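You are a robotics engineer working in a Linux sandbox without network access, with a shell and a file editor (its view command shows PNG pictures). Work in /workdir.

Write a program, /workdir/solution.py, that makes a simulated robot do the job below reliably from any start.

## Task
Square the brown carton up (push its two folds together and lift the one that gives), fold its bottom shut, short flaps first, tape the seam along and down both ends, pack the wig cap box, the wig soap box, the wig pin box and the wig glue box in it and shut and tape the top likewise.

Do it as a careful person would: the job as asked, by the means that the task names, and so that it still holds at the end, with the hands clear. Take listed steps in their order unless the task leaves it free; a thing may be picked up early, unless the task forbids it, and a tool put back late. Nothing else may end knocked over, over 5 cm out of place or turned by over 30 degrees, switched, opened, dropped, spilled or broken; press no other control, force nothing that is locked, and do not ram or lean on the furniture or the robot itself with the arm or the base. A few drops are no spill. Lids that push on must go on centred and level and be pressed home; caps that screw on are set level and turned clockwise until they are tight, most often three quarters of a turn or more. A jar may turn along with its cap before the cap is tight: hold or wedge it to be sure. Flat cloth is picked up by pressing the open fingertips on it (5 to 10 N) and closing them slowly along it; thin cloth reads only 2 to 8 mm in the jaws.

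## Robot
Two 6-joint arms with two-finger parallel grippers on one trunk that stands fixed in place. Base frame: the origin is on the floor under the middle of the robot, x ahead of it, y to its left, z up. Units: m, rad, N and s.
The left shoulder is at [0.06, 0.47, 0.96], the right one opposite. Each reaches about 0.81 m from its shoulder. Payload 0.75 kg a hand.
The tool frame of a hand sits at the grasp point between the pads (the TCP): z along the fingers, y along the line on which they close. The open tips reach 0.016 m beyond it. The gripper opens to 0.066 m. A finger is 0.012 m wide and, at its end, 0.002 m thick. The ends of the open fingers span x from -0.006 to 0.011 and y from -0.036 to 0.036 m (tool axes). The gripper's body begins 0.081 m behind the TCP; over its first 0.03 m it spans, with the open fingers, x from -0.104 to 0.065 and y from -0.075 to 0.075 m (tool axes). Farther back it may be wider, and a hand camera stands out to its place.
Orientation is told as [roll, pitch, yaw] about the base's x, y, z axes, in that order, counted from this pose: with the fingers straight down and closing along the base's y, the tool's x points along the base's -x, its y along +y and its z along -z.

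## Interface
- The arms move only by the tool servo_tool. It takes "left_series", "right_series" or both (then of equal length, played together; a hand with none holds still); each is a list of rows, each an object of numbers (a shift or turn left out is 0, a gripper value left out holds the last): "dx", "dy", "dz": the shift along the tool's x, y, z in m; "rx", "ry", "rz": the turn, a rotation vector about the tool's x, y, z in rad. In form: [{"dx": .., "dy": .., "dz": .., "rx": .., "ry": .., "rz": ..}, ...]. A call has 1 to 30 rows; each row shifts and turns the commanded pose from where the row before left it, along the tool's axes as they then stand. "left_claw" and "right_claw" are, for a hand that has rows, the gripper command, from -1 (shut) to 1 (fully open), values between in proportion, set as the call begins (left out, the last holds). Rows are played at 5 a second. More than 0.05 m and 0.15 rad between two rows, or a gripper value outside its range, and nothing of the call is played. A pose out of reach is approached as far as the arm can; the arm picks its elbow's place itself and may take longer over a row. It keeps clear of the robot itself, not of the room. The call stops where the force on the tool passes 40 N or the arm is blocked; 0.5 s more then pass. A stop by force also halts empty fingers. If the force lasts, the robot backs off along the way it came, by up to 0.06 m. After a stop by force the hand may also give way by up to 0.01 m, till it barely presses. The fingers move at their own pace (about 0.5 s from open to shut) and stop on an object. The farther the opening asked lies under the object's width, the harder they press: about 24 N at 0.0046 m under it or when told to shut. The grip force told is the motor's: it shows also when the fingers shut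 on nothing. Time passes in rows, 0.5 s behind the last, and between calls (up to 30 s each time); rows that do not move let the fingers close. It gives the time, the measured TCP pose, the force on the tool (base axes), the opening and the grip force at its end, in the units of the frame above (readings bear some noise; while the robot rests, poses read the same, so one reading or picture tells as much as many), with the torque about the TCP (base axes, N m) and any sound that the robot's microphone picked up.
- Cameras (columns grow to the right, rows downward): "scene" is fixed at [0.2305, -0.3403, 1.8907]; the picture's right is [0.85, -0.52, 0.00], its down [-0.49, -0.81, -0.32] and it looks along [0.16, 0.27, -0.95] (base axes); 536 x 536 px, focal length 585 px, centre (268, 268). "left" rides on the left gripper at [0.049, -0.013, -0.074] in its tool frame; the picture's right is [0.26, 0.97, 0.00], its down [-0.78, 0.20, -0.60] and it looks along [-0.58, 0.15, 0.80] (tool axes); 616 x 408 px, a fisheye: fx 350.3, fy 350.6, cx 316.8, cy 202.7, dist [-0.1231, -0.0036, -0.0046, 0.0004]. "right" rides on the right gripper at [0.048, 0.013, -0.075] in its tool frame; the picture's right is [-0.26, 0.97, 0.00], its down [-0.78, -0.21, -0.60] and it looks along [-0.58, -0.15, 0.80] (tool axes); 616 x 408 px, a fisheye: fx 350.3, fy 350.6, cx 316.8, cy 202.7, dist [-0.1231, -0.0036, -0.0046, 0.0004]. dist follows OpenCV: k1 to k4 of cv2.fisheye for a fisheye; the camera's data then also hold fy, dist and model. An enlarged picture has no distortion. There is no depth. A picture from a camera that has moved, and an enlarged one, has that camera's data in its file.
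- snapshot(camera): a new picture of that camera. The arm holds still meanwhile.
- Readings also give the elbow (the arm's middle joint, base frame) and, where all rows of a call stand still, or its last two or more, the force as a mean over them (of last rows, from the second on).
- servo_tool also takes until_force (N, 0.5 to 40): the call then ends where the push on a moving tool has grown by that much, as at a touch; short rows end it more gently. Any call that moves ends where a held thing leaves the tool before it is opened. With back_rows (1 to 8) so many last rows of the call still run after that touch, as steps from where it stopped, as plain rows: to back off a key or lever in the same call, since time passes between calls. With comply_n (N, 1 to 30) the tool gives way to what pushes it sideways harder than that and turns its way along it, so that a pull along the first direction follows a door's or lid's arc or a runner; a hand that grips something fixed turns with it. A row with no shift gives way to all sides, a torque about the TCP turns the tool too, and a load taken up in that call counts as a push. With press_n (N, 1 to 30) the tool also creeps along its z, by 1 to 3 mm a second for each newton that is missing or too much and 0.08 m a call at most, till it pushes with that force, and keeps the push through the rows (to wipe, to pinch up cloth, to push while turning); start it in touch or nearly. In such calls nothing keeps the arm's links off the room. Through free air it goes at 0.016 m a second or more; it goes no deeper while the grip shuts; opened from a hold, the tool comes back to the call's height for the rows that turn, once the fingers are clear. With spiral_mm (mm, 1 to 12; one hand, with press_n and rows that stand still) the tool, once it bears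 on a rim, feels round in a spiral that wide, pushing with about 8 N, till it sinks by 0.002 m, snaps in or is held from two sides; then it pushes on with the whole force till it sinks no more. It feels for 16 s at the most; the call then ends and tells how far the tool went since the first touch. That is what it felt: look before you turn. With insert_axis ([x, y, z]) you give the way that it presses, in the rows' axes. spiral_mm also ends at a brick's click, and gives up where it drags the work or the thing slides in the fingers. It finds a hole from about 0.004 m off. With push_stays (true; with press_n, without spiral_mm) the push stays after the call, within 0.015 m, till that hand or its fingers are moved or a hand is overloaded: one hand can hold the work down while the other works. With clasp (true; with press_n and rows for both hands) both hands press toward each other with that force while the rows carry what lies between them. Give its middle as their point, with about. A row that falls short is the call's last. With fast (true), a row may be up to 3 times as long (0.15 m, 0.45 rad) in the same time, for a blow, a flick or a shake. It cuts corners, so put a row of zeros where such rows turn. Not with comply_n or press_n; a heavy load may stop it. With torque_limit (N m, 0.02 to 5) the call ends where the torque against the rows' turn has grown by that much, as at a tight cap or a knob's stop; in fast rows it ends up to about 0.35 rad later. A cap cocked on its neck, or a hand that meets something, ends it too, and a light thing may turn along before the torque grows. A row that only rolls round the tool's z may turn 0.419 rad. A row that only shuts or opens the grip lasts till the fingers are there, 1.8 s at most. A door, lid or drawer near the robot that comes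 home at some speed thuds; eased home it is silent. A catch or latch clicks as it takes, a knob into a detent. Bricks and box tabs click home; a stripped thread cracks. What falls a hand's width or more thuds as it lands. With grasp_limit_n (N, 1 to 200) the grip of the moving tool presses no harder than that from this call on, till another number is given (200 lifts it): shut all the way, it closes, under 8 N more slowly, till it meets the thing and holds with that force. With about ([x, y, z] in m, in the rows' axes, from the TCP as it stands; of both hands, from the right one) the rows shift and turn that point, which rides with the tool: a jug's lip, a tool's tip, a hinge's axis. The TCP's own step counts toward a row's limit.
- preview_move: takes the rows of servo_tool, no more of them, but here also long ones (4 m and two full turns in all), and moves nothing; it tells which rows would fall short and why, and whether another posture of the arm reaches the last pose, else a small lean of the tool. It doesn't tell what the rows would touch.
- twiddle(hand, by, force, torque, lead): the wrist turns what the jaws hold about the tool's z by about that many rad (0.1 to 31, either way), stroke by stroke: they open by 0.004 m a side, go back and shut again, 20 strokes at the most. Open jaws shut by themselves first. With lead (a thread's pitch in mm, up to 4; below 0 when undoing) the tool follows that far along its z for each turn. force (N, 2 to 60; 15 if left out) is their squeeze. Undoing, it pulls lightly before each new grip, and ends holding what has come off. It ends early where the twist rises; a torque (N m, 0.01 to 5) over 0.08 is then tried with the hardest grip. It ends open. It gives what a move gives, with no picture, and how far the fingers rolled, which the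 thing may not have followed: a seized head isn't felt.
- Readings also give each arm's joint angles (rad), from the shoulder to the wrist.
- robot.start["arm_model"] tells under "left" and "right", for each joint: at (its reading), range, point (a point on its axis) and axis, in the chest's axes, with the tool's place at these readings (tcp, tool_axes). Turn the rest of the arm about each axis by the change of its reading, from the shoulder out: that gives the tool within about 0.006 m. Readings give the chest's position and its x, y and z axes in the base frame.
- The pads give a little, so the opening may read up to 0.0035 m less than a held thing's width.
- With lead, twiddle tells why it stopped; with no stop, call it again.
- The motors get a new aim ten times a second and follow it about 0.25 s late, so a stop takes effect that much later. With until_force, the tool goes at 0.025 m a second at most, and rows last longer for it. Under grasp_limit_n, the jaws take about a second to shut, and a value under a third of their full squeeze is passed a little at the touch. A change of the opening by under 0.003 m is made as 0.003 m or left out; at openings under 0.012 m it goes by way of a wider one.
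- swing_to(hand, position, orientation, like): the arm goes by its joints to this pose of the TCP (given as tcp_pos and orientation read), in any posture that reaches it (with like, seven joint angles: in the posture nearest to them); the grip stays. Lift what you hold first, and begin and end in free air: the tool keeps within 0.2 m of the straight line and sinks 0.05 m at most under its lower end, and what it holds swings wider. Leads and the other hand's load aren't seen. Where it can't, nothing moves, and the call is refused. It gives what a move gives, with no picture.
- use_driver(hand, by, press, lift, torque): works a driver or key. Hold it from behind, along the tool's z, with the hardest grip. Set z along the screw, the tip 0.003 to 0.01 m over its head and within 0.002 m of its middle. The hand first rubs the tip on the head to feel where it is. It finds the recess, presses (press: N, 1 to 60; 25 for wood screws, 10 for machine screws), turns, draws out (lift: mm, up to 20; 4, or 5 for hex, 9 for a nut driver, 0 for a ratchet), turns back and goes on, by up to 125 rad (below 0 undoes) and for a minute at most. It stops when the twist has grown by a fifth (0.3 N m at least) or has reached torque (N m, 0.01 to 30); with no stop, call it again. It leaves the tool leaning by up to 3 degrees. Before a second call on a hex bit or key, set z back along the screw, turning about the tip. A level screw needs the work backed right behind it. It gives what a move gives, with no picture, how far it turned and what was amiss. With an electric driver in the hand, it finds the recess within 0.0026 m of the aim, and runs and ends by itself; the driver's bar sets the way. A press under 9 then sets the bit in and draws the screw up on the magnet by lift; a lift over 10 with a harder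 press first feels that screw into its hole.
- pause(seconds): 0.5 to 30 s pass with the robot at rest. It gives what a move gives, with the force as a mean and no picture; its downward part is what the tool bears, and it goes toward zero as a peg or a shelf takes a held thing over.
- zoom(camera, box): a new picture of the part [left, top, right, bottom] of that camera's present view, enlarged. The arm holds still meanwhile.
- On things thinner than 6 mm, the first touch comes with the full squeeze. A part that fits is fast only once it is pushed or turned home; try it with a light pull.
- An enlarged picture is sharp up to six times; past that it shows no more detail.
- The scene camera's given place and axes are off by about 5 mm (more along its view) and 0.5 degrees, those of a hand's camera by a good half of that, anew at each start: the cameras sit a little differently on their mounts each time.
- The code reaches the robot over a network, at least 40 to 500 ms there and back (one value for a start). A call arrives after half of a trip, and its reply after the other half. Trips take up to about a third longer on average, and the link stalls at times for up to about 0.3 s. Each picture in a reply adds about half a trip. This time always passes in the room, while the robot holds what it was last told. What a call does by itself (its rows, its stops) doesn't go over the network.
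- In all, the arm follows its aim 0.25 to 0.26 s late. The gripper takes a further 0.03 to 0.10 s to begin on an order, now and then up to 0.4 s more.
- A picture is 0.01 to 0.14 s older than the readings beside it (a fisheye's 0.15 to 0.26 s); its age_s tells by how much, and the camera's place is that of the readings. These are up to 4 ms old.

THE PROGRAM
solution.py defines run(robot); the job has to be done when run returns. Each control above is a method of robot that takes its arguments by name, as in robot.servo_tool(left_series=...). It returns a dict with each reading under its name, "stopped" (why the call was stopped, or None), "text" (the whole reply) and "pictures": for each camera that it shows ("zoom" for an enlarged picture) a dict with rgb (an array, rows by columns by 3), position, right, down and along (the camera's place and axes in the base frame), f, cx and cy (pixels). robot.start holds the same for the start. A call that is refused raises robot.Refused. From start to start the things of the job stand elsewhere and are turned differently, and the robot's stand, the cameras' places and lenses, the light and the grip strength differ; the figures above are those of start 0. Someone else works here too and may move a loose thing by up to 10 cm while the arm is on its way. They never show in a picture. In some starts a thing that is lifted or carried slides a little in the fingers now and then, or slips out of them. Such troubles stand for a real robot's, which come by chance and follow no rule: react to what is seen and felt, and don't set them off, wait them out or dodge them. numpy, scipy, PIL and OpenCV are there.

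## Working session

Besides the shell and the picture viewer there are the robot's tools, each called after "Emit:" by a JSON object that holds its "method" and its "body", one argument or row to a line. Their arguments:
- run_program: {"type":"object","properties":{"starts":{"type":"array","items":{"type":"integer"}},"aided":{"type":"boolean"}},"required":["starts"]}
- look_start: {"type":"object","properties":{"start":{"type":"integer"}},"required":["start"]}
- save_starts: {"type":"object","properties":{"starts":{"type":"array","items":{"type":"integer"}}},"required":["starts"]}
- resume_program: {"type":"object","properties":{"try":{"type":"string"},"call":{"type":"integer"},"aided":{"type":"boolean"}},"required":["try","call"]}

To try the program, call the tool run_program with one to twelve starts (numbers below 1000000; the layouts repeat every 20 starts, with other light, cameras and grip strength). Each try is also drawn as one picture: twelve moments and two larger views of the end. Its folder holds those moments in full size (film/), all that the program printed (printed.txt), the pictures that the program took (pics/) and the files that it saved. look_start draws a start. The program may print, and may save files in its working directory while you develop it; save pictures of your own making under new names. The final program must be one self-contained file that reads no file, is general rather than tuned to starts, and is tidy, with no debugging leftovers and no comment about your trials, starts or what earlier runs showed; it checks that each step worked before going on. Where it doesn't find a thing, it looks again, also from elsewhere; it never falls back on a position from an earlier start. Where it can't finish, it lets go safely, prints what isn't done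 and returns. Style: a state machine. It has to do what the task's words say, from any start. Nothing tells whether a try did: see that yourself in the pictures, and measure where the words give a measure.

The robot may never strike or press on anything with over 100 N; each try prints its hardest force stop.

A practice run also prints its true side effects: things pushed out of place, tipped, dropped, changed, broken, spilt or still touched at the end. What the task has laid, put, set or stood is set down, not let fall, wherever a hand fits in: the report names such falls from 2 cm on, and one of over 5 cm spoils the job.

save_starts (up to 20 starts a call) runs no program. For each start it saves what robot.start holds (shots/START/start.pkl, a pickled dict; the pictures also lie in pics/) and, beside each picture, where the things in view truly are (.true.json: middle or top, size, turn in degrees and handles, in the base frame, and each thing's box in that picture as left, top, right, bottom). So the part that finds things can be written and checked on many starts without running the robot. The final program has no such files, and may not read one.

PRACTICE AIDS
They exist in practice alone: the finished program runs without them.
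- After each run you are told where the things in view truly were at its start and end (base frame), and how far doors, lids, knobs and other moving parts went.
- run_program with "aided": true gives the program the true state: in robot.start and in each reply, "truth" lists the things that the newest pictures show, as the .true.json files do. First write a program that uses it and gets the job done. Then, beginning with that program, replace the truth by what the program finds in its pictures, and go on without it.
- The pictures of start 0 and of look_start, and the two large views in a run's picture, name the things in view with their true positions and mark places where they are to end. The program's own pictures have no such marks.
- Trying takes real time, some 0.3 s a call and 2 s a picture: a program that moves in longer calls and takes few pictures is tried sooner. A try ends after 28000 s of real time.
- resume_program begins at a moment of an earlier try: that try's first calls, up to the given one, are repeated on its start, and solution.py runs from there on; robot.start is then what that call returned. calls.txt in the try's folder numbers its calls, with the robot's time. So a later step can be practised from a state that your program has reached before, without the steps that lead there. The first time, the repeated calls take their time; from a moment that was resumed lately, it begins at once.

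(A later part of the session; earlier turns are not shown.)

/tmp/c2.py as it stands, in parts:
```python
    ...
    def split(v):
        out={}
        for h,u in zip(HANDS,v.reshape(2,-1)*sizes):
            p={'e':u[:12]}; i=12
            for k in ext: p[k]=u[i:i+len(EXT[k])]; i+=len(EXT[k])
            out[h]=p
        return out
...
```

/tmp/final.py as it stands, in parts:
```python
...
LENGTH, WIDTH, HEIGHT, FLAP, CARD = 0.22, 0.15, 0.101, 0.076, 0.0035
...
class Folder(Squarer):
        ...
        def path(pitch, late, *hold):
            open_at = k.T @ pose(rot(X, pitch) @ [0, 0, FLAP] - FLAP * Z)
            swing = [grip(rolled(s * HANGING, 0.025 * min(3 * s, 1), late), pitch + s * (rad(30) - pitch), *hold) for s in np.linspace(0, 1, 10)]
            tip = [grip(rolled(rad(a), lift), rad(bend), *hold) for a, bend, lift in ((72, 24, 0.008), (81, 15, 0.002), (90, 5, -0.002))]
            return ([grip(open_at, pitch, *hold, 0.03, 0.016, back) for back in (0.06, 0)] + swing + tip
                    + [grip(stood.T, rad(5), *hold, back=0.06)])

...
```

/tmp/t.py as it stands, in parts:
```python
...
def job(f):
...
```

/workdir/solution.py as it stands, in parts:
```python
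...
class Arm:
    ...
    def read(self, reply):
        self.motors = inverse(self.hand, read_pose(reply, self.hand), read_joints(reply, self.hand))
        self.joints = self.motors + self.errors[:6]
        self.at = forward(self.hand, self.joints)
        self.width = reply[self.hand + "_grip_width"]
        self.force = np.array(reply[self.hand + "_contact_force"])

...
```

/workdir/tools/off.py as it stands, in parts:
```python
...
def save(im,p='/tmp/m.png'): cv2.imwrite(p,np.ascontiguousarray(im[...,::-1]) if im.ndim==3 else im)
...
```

View /workdir/runs/115_start201/film.png

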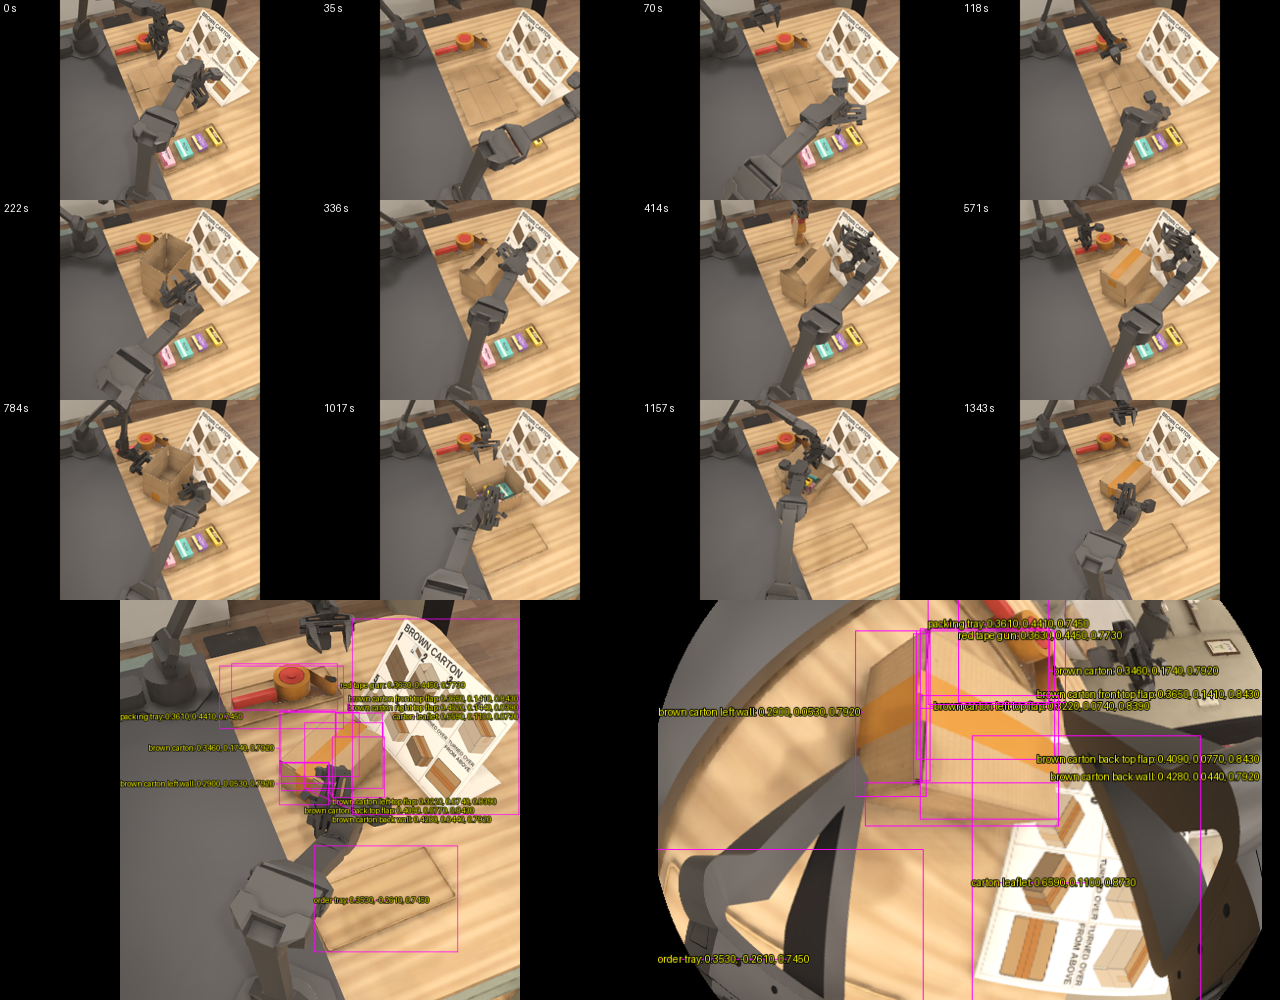

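```bash
cd /workdir && cat > tools/last.py <<'E'
# last.py RUN: contact sheets of the last left/right pictures
import sys,glob,os
from PIL import Image, ImageDraw
ds=sorted(glob.glob('runs/%s_start*'%sys.argv[1]))
w,h=400,265
for part in range(2):
    o=Image.new('RGB',(4*w,3*h))
    for i,d in enumerate(ds[6*part:6*part+6]):
        for j,hand in enumerate(('left','right')):
            f=max(glob.glob(d+'/pics/*_%s.png'%hand),key=lambda p:int(os.path.basename(p).split('_')[0]))
            m=Image.open(f).convert('RGB').resize((w,h),Image.LANCZOS); ImageDraw.Draw(m).text((4,4),d[-3:]+' '+os.path.basename(f),fill=(255,255,0))
            o.paste(m,(((i%2)*2+j)*w,(i//2)*h))
    o.save('/tmp/last%d.png'%part)
E
python3 tools/last.py 115
for d in runs/115_*; do echo -n "${d#runs/}: "; ls $d/pics | grep png | sort -n | awk -F'[_.]' '{n=$1+0; if(n>66) printf "%s%s", (n-p>12?" " n ":":(n-p>1?",":"")), toupper(substr($2,1,1)); p=n}'; echo; done
```

```text
115_start200: ,LR 86:LR 112:LR 130:LR 148:LR 166:LR 184:LR,L,L 214:R,R 256:R,R 276:L,LR 301:LR 320:LR 336:LR 352:LR,R,R 376:R,L,R,R 402:R,L,R,R 427:R,L,R,R 452:R,L,LR 477:LR 494:LR 510:LR 526:LR,L,L 554:R,R 595:R,R 616:L,LR
115_start201: ,LR 84:LR 117:LR 136:LR 154:LR 171:LR 189:LR,L,L 218:R,R,R,R 252:L,LR,L,L 290:R,R 337:R,R 357:L,LR,L,R,L,L 399:R,R 440:R,R 460:L,LR 486:LR 504:LR 521:LR 536:LR,R,R 562:R,L,R,R 588:R,L,R,R 614:R,L,R,R 638:R,L,LR 662:LR 678:LR 694:LR 710:LR 726:LR,L,L 754:R,R 797:R,R 817:L,LR
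115_start202: ,LR 87:LR 116:LR 134:L,R 153:LR 171:LR 189:LR,L,L 221:R,R 264:R,R 285:L,LR 312:LR 330:LR 347:LR 363:LR,R,R 387:R,L,R,R 412:R,L,R,R 438:R,L,R,R 464:R,R,R,R,L,LR 501:LR 517:LR 533:LR 550:LR,L,L 578:R,R 618:R,R 637:L,LR
115_start203: ,LR 86:LR 131:LR 162:LR 177:LR 208:LR 227:LR 244:LR 262:LR 279:LR,L,L 308:R,R 349:R,R 369:L,LR 395:LR 413:LR 430:LR 444:LR,R,R 469:R,L,R,R 497:R,L,R,R,R,L,R,R 548:R,L,R,R 574:R,L,LR 598:LR 615:LR 632:LR 647:LR 663:LR,L,L 691:R,R 731:R,R 750:L,LR
115_start204: ,LR 87:LR 124:LR 143:LR 161:LR 179:LR 197:LR,L,L 228:R,R 271:R,R 291:L,LR 317:LR 335:LR 352:LR 368:LR,R,R 393:R,L,R,R 419:R,L,R,R 447:R,L,R,R 473:R,L,LR 497:LR 514:LR 530:LR 546:LR,L,L 575:R,R 617:R,R 637:L,LR,L,R
115_start205: ,L,R 86:LR 127:LR 153:LR 171:LR 189:LR 208:LR 226:LR,L,L 255:R,R 297:R,R 317:L,LR 343:LR 361:LR 378:LR 394:LR,R,R 418:R,L,R,R 443:R,L,R,R 469:R,L,R,R 493:R,R,R,R,L,LR 531:LR 547:LR 563:LR 580:LR,L,L 608:R,R 650:R,R 670:L,LR
115_start206: ,LR 86:LR 125:LR 144:LR 162:LR 179:LR 197:LR,L,L 228:R,R 270:R,R 290:L,LR 317:LR 335:LR 352:LR 368:LR,R,R 392:R,L,R,R 419:R,L,R,R 447:R,L,R,R,LR,R,R 494:R,L,LR 517:LR 534:LR 550:LR 566:LR,L,L 594:R,R 637:R,R 658:L,LR,L,R
115_start207: ,LR 84:LR 114:LR 133:LR 151:LR 169:LR 187:LR,L,L 217:R,R 258:R,R 278:L,LR 305:LR 323:LR 340:LR 356:LR,R,R 382:R,L,R,R 407:R,L,R,R 433:R,L,R,R,LR,R,R 479:R,L,LR 503:LR 520:LR 536:LR 552:LR 568:LR,L,L 596:R,R 637:R,R 658:L,LR
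115_start208: ,LR 87:LR 115:LR 135:LR 153:LR 171:LR 189:LR,L,L 218:R,R 261:R,R 282:L,LR 308:LR 326:LR 343:LR 359:LR,R,R 383:R,L,R,R 408:R,L,R,R,R,L,R,R 456:R,L,R,R 482:R,L,LR 506:LR 523:LR 539:LR 555:LR 571:LR,L,L 599:R,R 641:R,R 661:L,LR
115_start209: R 98:LR 117:LR 136:LR 153:LR 171:LR,L,L 202:R,R 250:R,R 270:L,LR 297:LR 315:LR 332:LR 348:LR,R,R,R,L,R,R 397:R,L,R,R 423:R,L,R,R,LR,R,R 469:R,L,R,R,R,L,R,R 516:R,L,LR 541:LR 558:LR 574:LR 590:LR,L,L 618:R,R 661:R,R 682:L,LR
115_start210: R 83:LR 113:LR 132:LR 150:LR 169:LR 187:LR,L,L 216:R,R 259:R,R 279:L,LR 307:LR 325:LR 342:LR 358:LR,R,R 382:R,L,R,R 409:R,L,R,R 436:R,L,R,R 463:R,L,LR 487:LR 503:LR 519:LR 536:LR,L,L 567:R,R 607:R,R 626:L,LR
115_start211: ,LR 87:LR 120:LR 139:LR 157:LR 176:LR 194:LR,L,L 223:R,R 266:R,R 286:L,LR 313:LR 331:LR 348:LR 364:LR,R,R 388:R,L,R,R 414:R,L,R,R 439:R,L,R,R,R 469:R,R,R,R,L,LR 506:LR 523:LR 538:LR 555:LR,L,L 583:R,R 624:R,R 644:L,LR
```

View /tmp/last0.png

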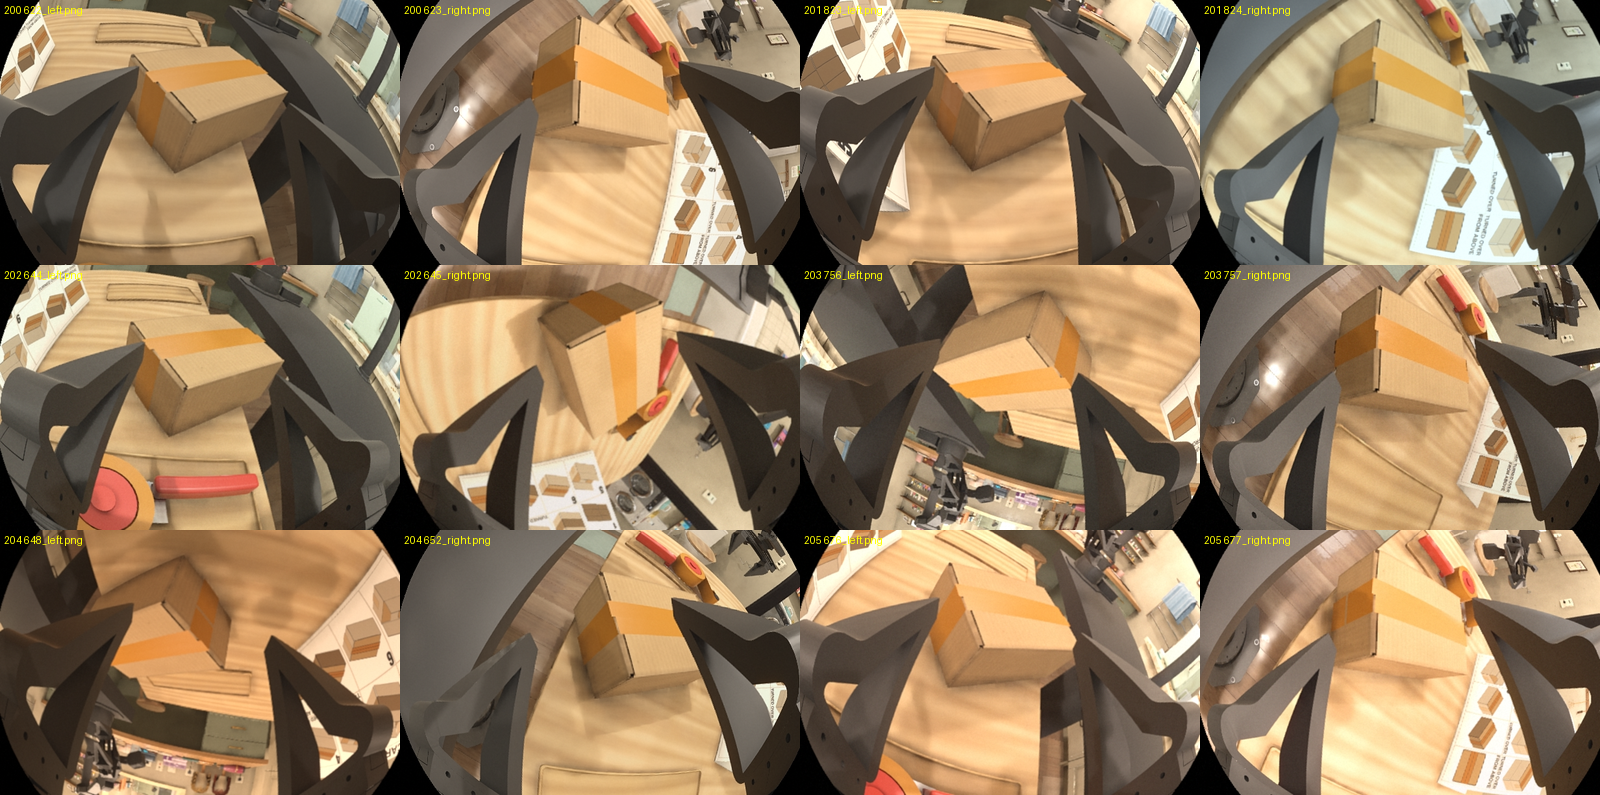

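View /tmp/last1.png

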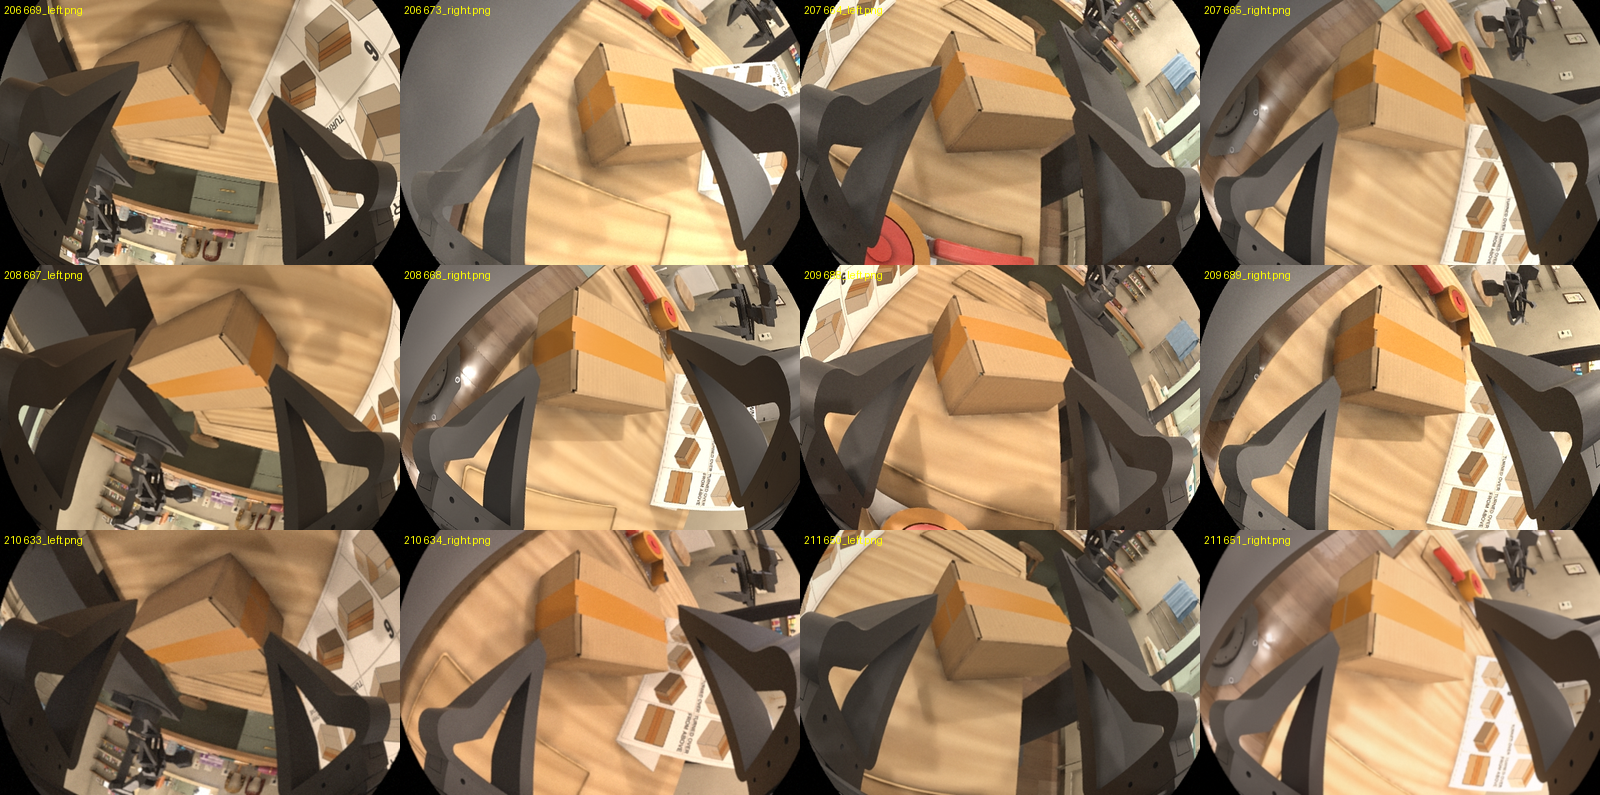

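```bash
cd /workdir && cat > tools/sheet.py <<'E'
# sheet.py OUT COLS WIDTH run:call ...
import sys,glob
from PIL import Image, ImageDraw
out,c,w=sys.argv[1],int(sys.argv[2]),int(sys.argv[3]); h=w*408//616; it=sys.argv[4:]
o=Image.new('RGB',(c*w,-(-len(it)//c)*h))
for i,s in enumerate(it):
    r,n=s.split(':'); f=glob.glob('runs/*_start%s/pics/%03d_*.png'%(r,int(n)))[-1]
    m=Image.open(f).convert('RGB').resize((w,h),Image.LANCZOS); ImageDraw.Draw(m).text((4,4),s,fill=(0,0,255)); o.paste(m,((i%c)*w,(i//c)*h))
o.save(out)
E
python3 tools/sheet.py /tmp/in.png 4 400 200:452 201:638 202:464 203:574 204:473 205:493 206:494 207:479 208:482 209:516 210:463 211:469
for s in 201 203 208 209; do echo -n "$s: "; ls runs/115_start$s/pics | grep png | sort -n | sed 's/.png//; s/_left/L/; s/_right/R/' | tr '\n' ' '; echo; done
```

```text
201: 000L 000R 000_scene 002L 003R 006L 010L 013L 017L 021L 024L 028L 031L 035R 038R 042R 045R 049R 053R 056R 060R 067L 068R 084L 085R 117L 118R 136L 137R 154L 155R 171L 172R 189L 190R 194L 200L 218R 222R 232R 236R 252L 259L 260R 264L 269L 290R 295R 337R 341R 357L 363L 364R 368L 372R 376L 382L 399R 404R 440R 444R 460L 466L 467R 486L 487R 504L 505R 521L 522R 536L 537R 541R 548R 562R 564L 568R 574R 588R 590L 594R 600R 614R 616L 620R 625R 638R 640L 645L 646R 662L 663R 678L 679R 694L 695R 710L 711R 726L 727R 731L 736L 754R 759R 797R 802R 817L 823L 824R 
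203: 000L 000R 000_scene 002L 003R 007L 010L 014L 018L 021L 025L 028L 032L 036R 039R 043R 047R 050R 054R 058R 061R 069L 070R 086L 087R 131L 132R 162L 163R 177L 178R 208L 209R 227L 228R 244L 245R 262L 263R 279L 280R 285L 290L 308R 312R 349R 353R 369L 375L 376R 395L 396R 413L 414R 430L 431R 444L 445R 450R 456R 469R 471L 477R 483R 497R 499L 504R 511R 522R 524L 528R 534R 548R 550L 554R 560R 574R 576L 582L 583R 598L 599R 615L 616R 632L 633R 647L 648R 663L 664R 668L 673L 691R 695R 731R 735R 750L 756L 757R 
208: 000L 000R 000_scene 002L 003R 007L 010L 014L 018L 021L 025L 029L 032L 036R 039R 043R 047R 050R 054R 058R 061R 070L 071R 087L 088R 115L 116R 135L 136R 153L 154R 171L 172R 189L 190R 194L 200L 218R 222R 261R 266R 282L 289L 290R 308L 309R 326L 327R 343L 344R 359L 360R 364R 369R 383R 385L 389R 394R 408R 410L 414R 419R 431R 433L 437R 442R 456R 458L 463R 468R 482R 484L 490L 491R 506L 507R 523L 524R 539L 540R 555L 556R 571L 572R 576L 582L 599R 603R 641R 645R 661L 667L 668R 
209: 000L 000R 000_scene 002L 003R 006L 010L 013L 017L 020L 024L 027L 031L 034R 038R 041R 045R 048R 052R 055R 059R 066L 067R 098L 099R 117L 118R 136L 137R 153L 154R 171L 172R 177L 182L 202R 206R 250R 254R 270L 277L 278R 297L 298R 315L 316R 332L 333R 348L 349R 353R 360R 371R 373L 377R 383R 397R 399L 403R 409R 423R 425L 429R 435R 444L 445R 449R 454R 469R 471L 475R 480R 492R 494L 498R 503R 516R 518L 525L 526R 541L 542R 558L 559R 574L 575R 590L 591R 595L 601L 618R 623R 661R 667R 682L 688L 689R 
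```

View /tmp/in.png

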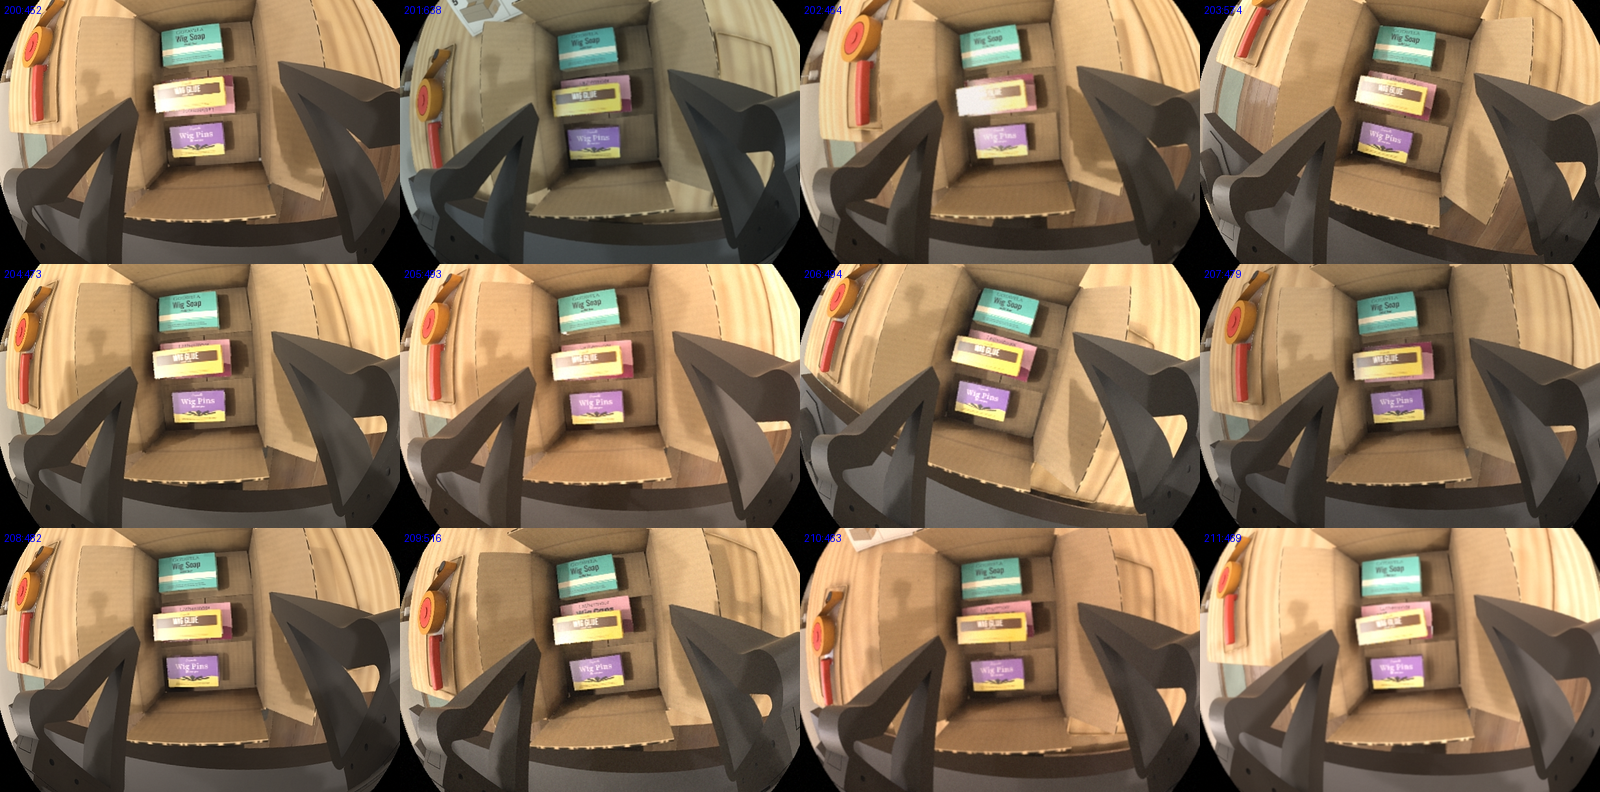

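```bash
cd /workdir && python3 tools/sheet.py /tmp/r1.png 4 400 201:218 201:232 201:252 201:290 201:337 201:363 201:364 201:368 201:372 201:399 201:466 201:467; python3 tools/sheet.py /tmp/r2.png 4 400 203:86 203:131 203:162 203:177 203:208 203:511 203:522 203:528 208:419 208:431 209:371 209:492 205:127 205:153 206:452 207:438; sed -n '/    def lay_tape/,/^    def [a-z_]*(self.*ends\|^# ----/p' src/q_tape.py | head -110; grep -n "def tape_shares" -A28 src/*.py
```

```text
    def lay_tape(self):
        """Hold the long flaps down with the right hand and tape them with the left."""
        stations = ((-END - 0.03, 0.03, 0, FREE), (-END - 0.03, -0.045, 0, FREE), (0, TOP, 8, FREE), (END, TOP, 8, FREE), (END, -0.05, 52, LEADS))
        way = choose("left", [(0, 0, [self.gun_at(*at) for at in stations])], self.shape("left"), self.fixed(), None, self.body["left"].joints)
        self.enter(way)
        self.hold_flaps()
        self.carton = self.carton.folded(WALLS, np.pi / 2)
        try:
            self.run_tape()
        finally:
            self.lift_gun()
        self.body.move(0.08, right=shifted(self.body["right"].goal, 0.06 * Z), push={"right": 0 * Z})
src/q_tape.py:71:def tape_shares(views, k):
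src/q_tape.py-72-    """How much of the tape, which is more orange than the card beside it, shows down the far wall, along the seam and down the near wall."""
src/q_tape.py-73-    S, colours, shares = seam_frame(k), [Colours(view) for view in views], []
src/q_tape.py-74-    walls = [(side * X, [(side * HALF, 0, -z) for z in np.linspace(0.008, 0.036, 8)]) for side in (-1, 1)]
src/q_tape.py-75-    for normal, line in (walls[0], (Z, [(s, 0, 0) for s in np.linspace(-0.1, 0.1, 21)]), walls[1]):
src/q_tape.py-76-        points, shown = apply(S, line + np.outer((-0.05, 0.05, -0.006, 0.006), Y)[:, None]), False
src/q_tape.py-77-        for picture in colours:
src/q_tape.py-78-            warmth, free = read_out(np.dstack([picture.warmth, picture.free]), picture.view.pixels(points)).transpose(2, 0, 1)
src/q_tape.py-79-            seen = (free > 0.99) & (unit(picture.view.T[:3, 3] - points) @ S[:3, :3] @ normal > 0.2)
src/q_tape.py-80-            card = np.where(seen, warmth, -np.inf)[:2].max(0)
src/q_tape.py-81-            shown |= np.isfinite(card) & (seen & (warmth > card + 0.04))[2:].all(0)
src/q_tape.py-82-        shares.append(shown.mean())
src/q_tape.py-83-    return np.array(shares)
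src/q_tape.py-84-
src/q_tape.py-85-
src/q_tape.py-86-class Taper(Folder):
src/q_tape.py-87-
src/q_tape.py-88-    def carry(self, pivot, pinch, play=FREE):
src/q_tape.py-89-        self.pivot, self.pinch, self.play = pivot, pinch, play
src/q_tape.py-90-        self.loads["left"] = np.c_[apply(inv(gun_hold(pivot, pinch, FREE)), GUN_BALLS[:, :3]), GUN_BALLS[:, 3]]
src/q_tape.py-91-
src/q_tape.py-92-    def grip_handle(self, force, rows=4):
src/q_tape.py-93-        self.body.grip(rows=rows, limit=force, left=0.0)
src/q_tape.py-94-        if not 0.016 < self.body["left"].width < 0.03:
src/q_tape.py-95-            raise Trouble("the fingers aren't on the gun's handle")
src/q_tape.py-96-
src/q_tape.py-97-    def regrip(self, T, force):
src/q_tape.py-98-        """Slide the open fingers along the handle of the standing gun, and shut them again."""
src/q_tape.py-99-        self.body.grip(rows=2, left=SLIDING)Traceback (most recent call last):
  File "/workdir/tools/sheet.py", line 7, in <module>
    r,n=s.split(':'); f=glob.glob('runs/*_start%s/pics/%03d_*.png'%(r,int(n)))[-1]
                        ~~~~~~~~~~~~~~~~~~~~~~~~~~~~~~~~~~~~~~~~~~~~~~~~~~~~~~^^^^
IndexError: list index out of range
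```

View /tmp/r1.png

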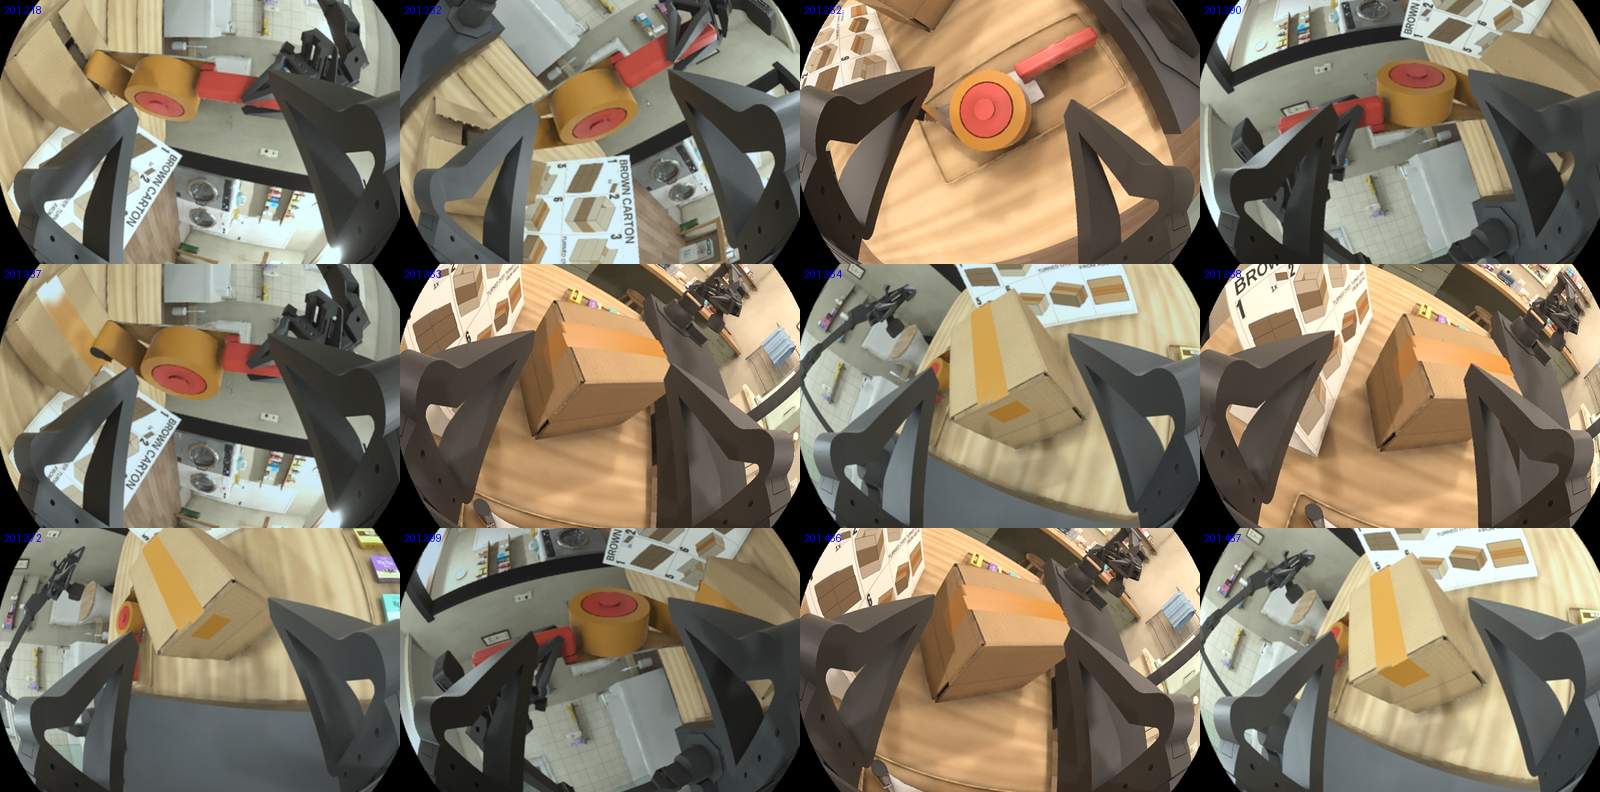

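```bash
cd /workdir && for s in 205 206 207 211; do echo -n "$s: "; ls runs/115_start$s/pics | grep png | sort -n | sed 's/.png//; s/_left/L/; s/_right/R/' | awk '$1+0>60' | tr '\n' ' '; echo; done; python3 tools/sheet.py /tmp/r2.png 4 400 203:86 203:131 203:162 203:177 203:208 203:511 203:522 203:528 208:419 208:431 209:371 209:492 205:127 205:153 209:429 209:435
```

```text
205: 061R 068L 070R 086L 087R 127L 128R 153L 154R 171L 172R 189L 190R 208L 209R 226L 227R 231L 236L 255R 259R 297R 301R 317L 323L 324R 343L 344R 361L 362R 378L 379R 394L 395R 399R 404R 418R 420L 424R 429R 443R 445L 449R 455R 469R 471L 475R 480R 493R 498R 502R 506R 508L 513L 514R 531L 532R 547L 548R 563L 564R 580L 581R 585L 590L 608R 613R 650R 655R 670L 676L 677R 
206: 061R 069L 070R 086L 087R 125L 126R 144L 145R 162L 163R 179L 180R 197L 198R 202L 208L 228R 232R 270R 274R 290L 296L 297R 317L 318R 335L 336R 352L 353R 368L 369R 373R 378R 392R 394L 399R 404R 419R 421L 426R 432R 447R 449L 454R 459R 469L 470R 474R 479R 494R 496L 501L 502R 517L 518R 534L 535R 550L 551R 566L 567R 571L 577L 594R 599R 637R 643R 658L 664L 665R 669L 673R 
207: 067L 068R 084L 085R 114L 115R 133L 134R 151L 152R 169L 170R 187L 188R 192L 198L 217R 221R 258R 262R 278L 284L 285R 305L 306R 323L 324R 340L 341R 356L 357R 361R 367R 382R 384L 388R 393R 407R 409L 413R 419R 433R 435L 439R 445R 454L 455R 460R 466R 479R 481L 486L 487R 503L 504R 520L 521R 536L 537R 552L 553R 568L 569R 573L 579L 596R 601R 637R 642R 658L 664L 665R 
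211: 062R 070L 071R 087L 088R 120L 121R 139L 140R 157L 158R 176L 177R 194L 195R 199L 205L 223R 227R 266R 270R 286L 292L 293R 313L 314R 331L 332R 348L 349R 364L 365R 369R 374R 388R 390L 394R 399R 414R 416L 420R 425R 439R 441L 445R 449R 455R 469R 473R 477R 481R 483L 488L 489R 506L 507R 523L 524R 538L 539R 555L 556R 560L 565L 583R 587R 624R 628R 644L 650L 651R 
```

View /tmp/r2.png

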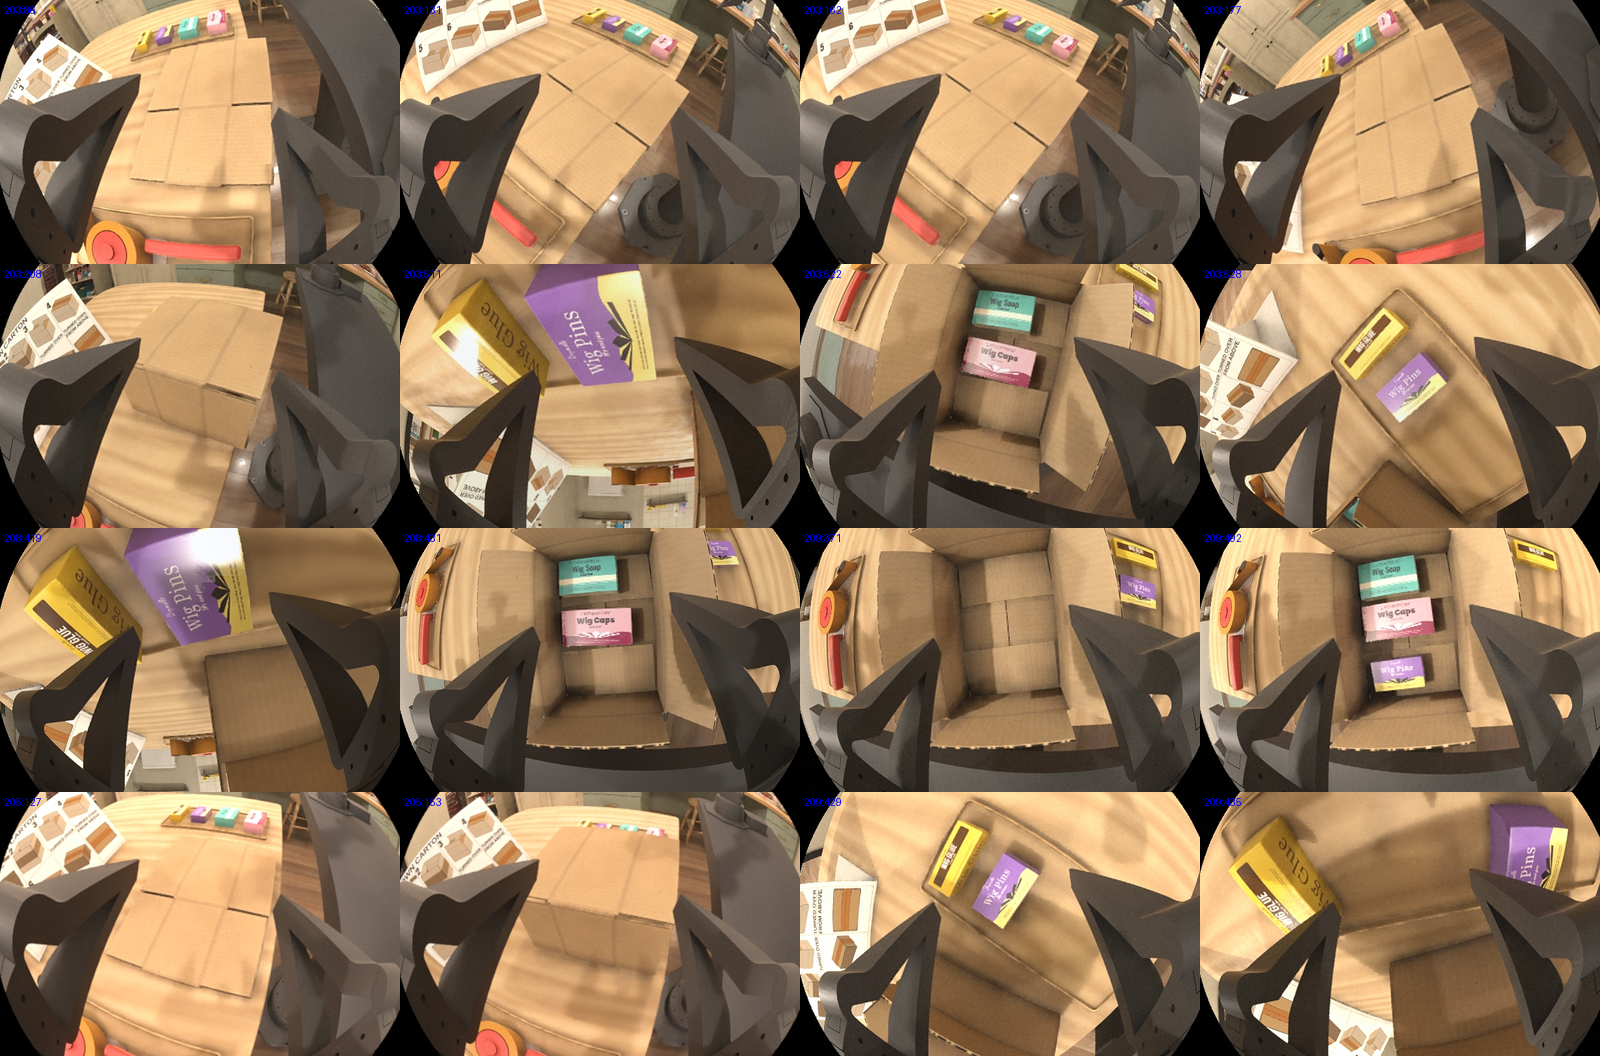

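```bash
cd /workdir
python3 - <<'E'
import re
for s,pics in ((203,(511,522)),(208,(419,431)),(209,(360,371)),(209,(480,492))):
    L=open('/workdir/runs/115_start%d/calls.txt'%s).read().split('\n')
    snaps=[i for i,l in enumerate(L) if 'snapshot' in l]
    import os
    ps=sorted(int(f.split('_')[0]) for f in os.listdir('/workdir/runs/115_start%d/pics'%s) if f.endswith('.png') and not f.startswith('000'))
    a,b=(snaps[ps.index(p)] for p in pics)
    print(s,' | '.join(l.split(' ',1)[1].replace(' s ',' ').replace('servo_tool','sv') for l in L[a:b+1]))
E
```

```text
203 954.1 snapshot | 955.8 sv | 959.0 sv | 961.4 sv | 962.6 sv | 964.3 sv | 966.1 sv | 968.5 swing_to | 970.7 swing_to | 972.3 sv | 973.6 pause | 973.9 snapshot
208 773.3 snapshot | 775.1 sv | 778.3 sv | 780.6 sv | 781.9 sv | 783.6 sv | 785.4 sv | 787.8 swing_to | 789.8 swing_to | 791.4 sv | 792.7 pause | 793.0 snapshot
209 589.2 snapshot | 590.7 sv | 593.1 sv | 595.6 sv | 596.7 sv | 598.1 sv | 599.8 sv | 601.4 swing_to | 603.2 swing_to | 604.1 sv | 605.2 pause | 605.4 snapshot
209 745.2 snapshot | 746.5 sv | 749.4 sv | 751.7 sv | 752.7 sv | 754.1 sv | 755.8 sv | 757.8 swing_to | 759.6 swing_to | 761.0 sv | 762.1 pause | 762.2 snapshot
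```

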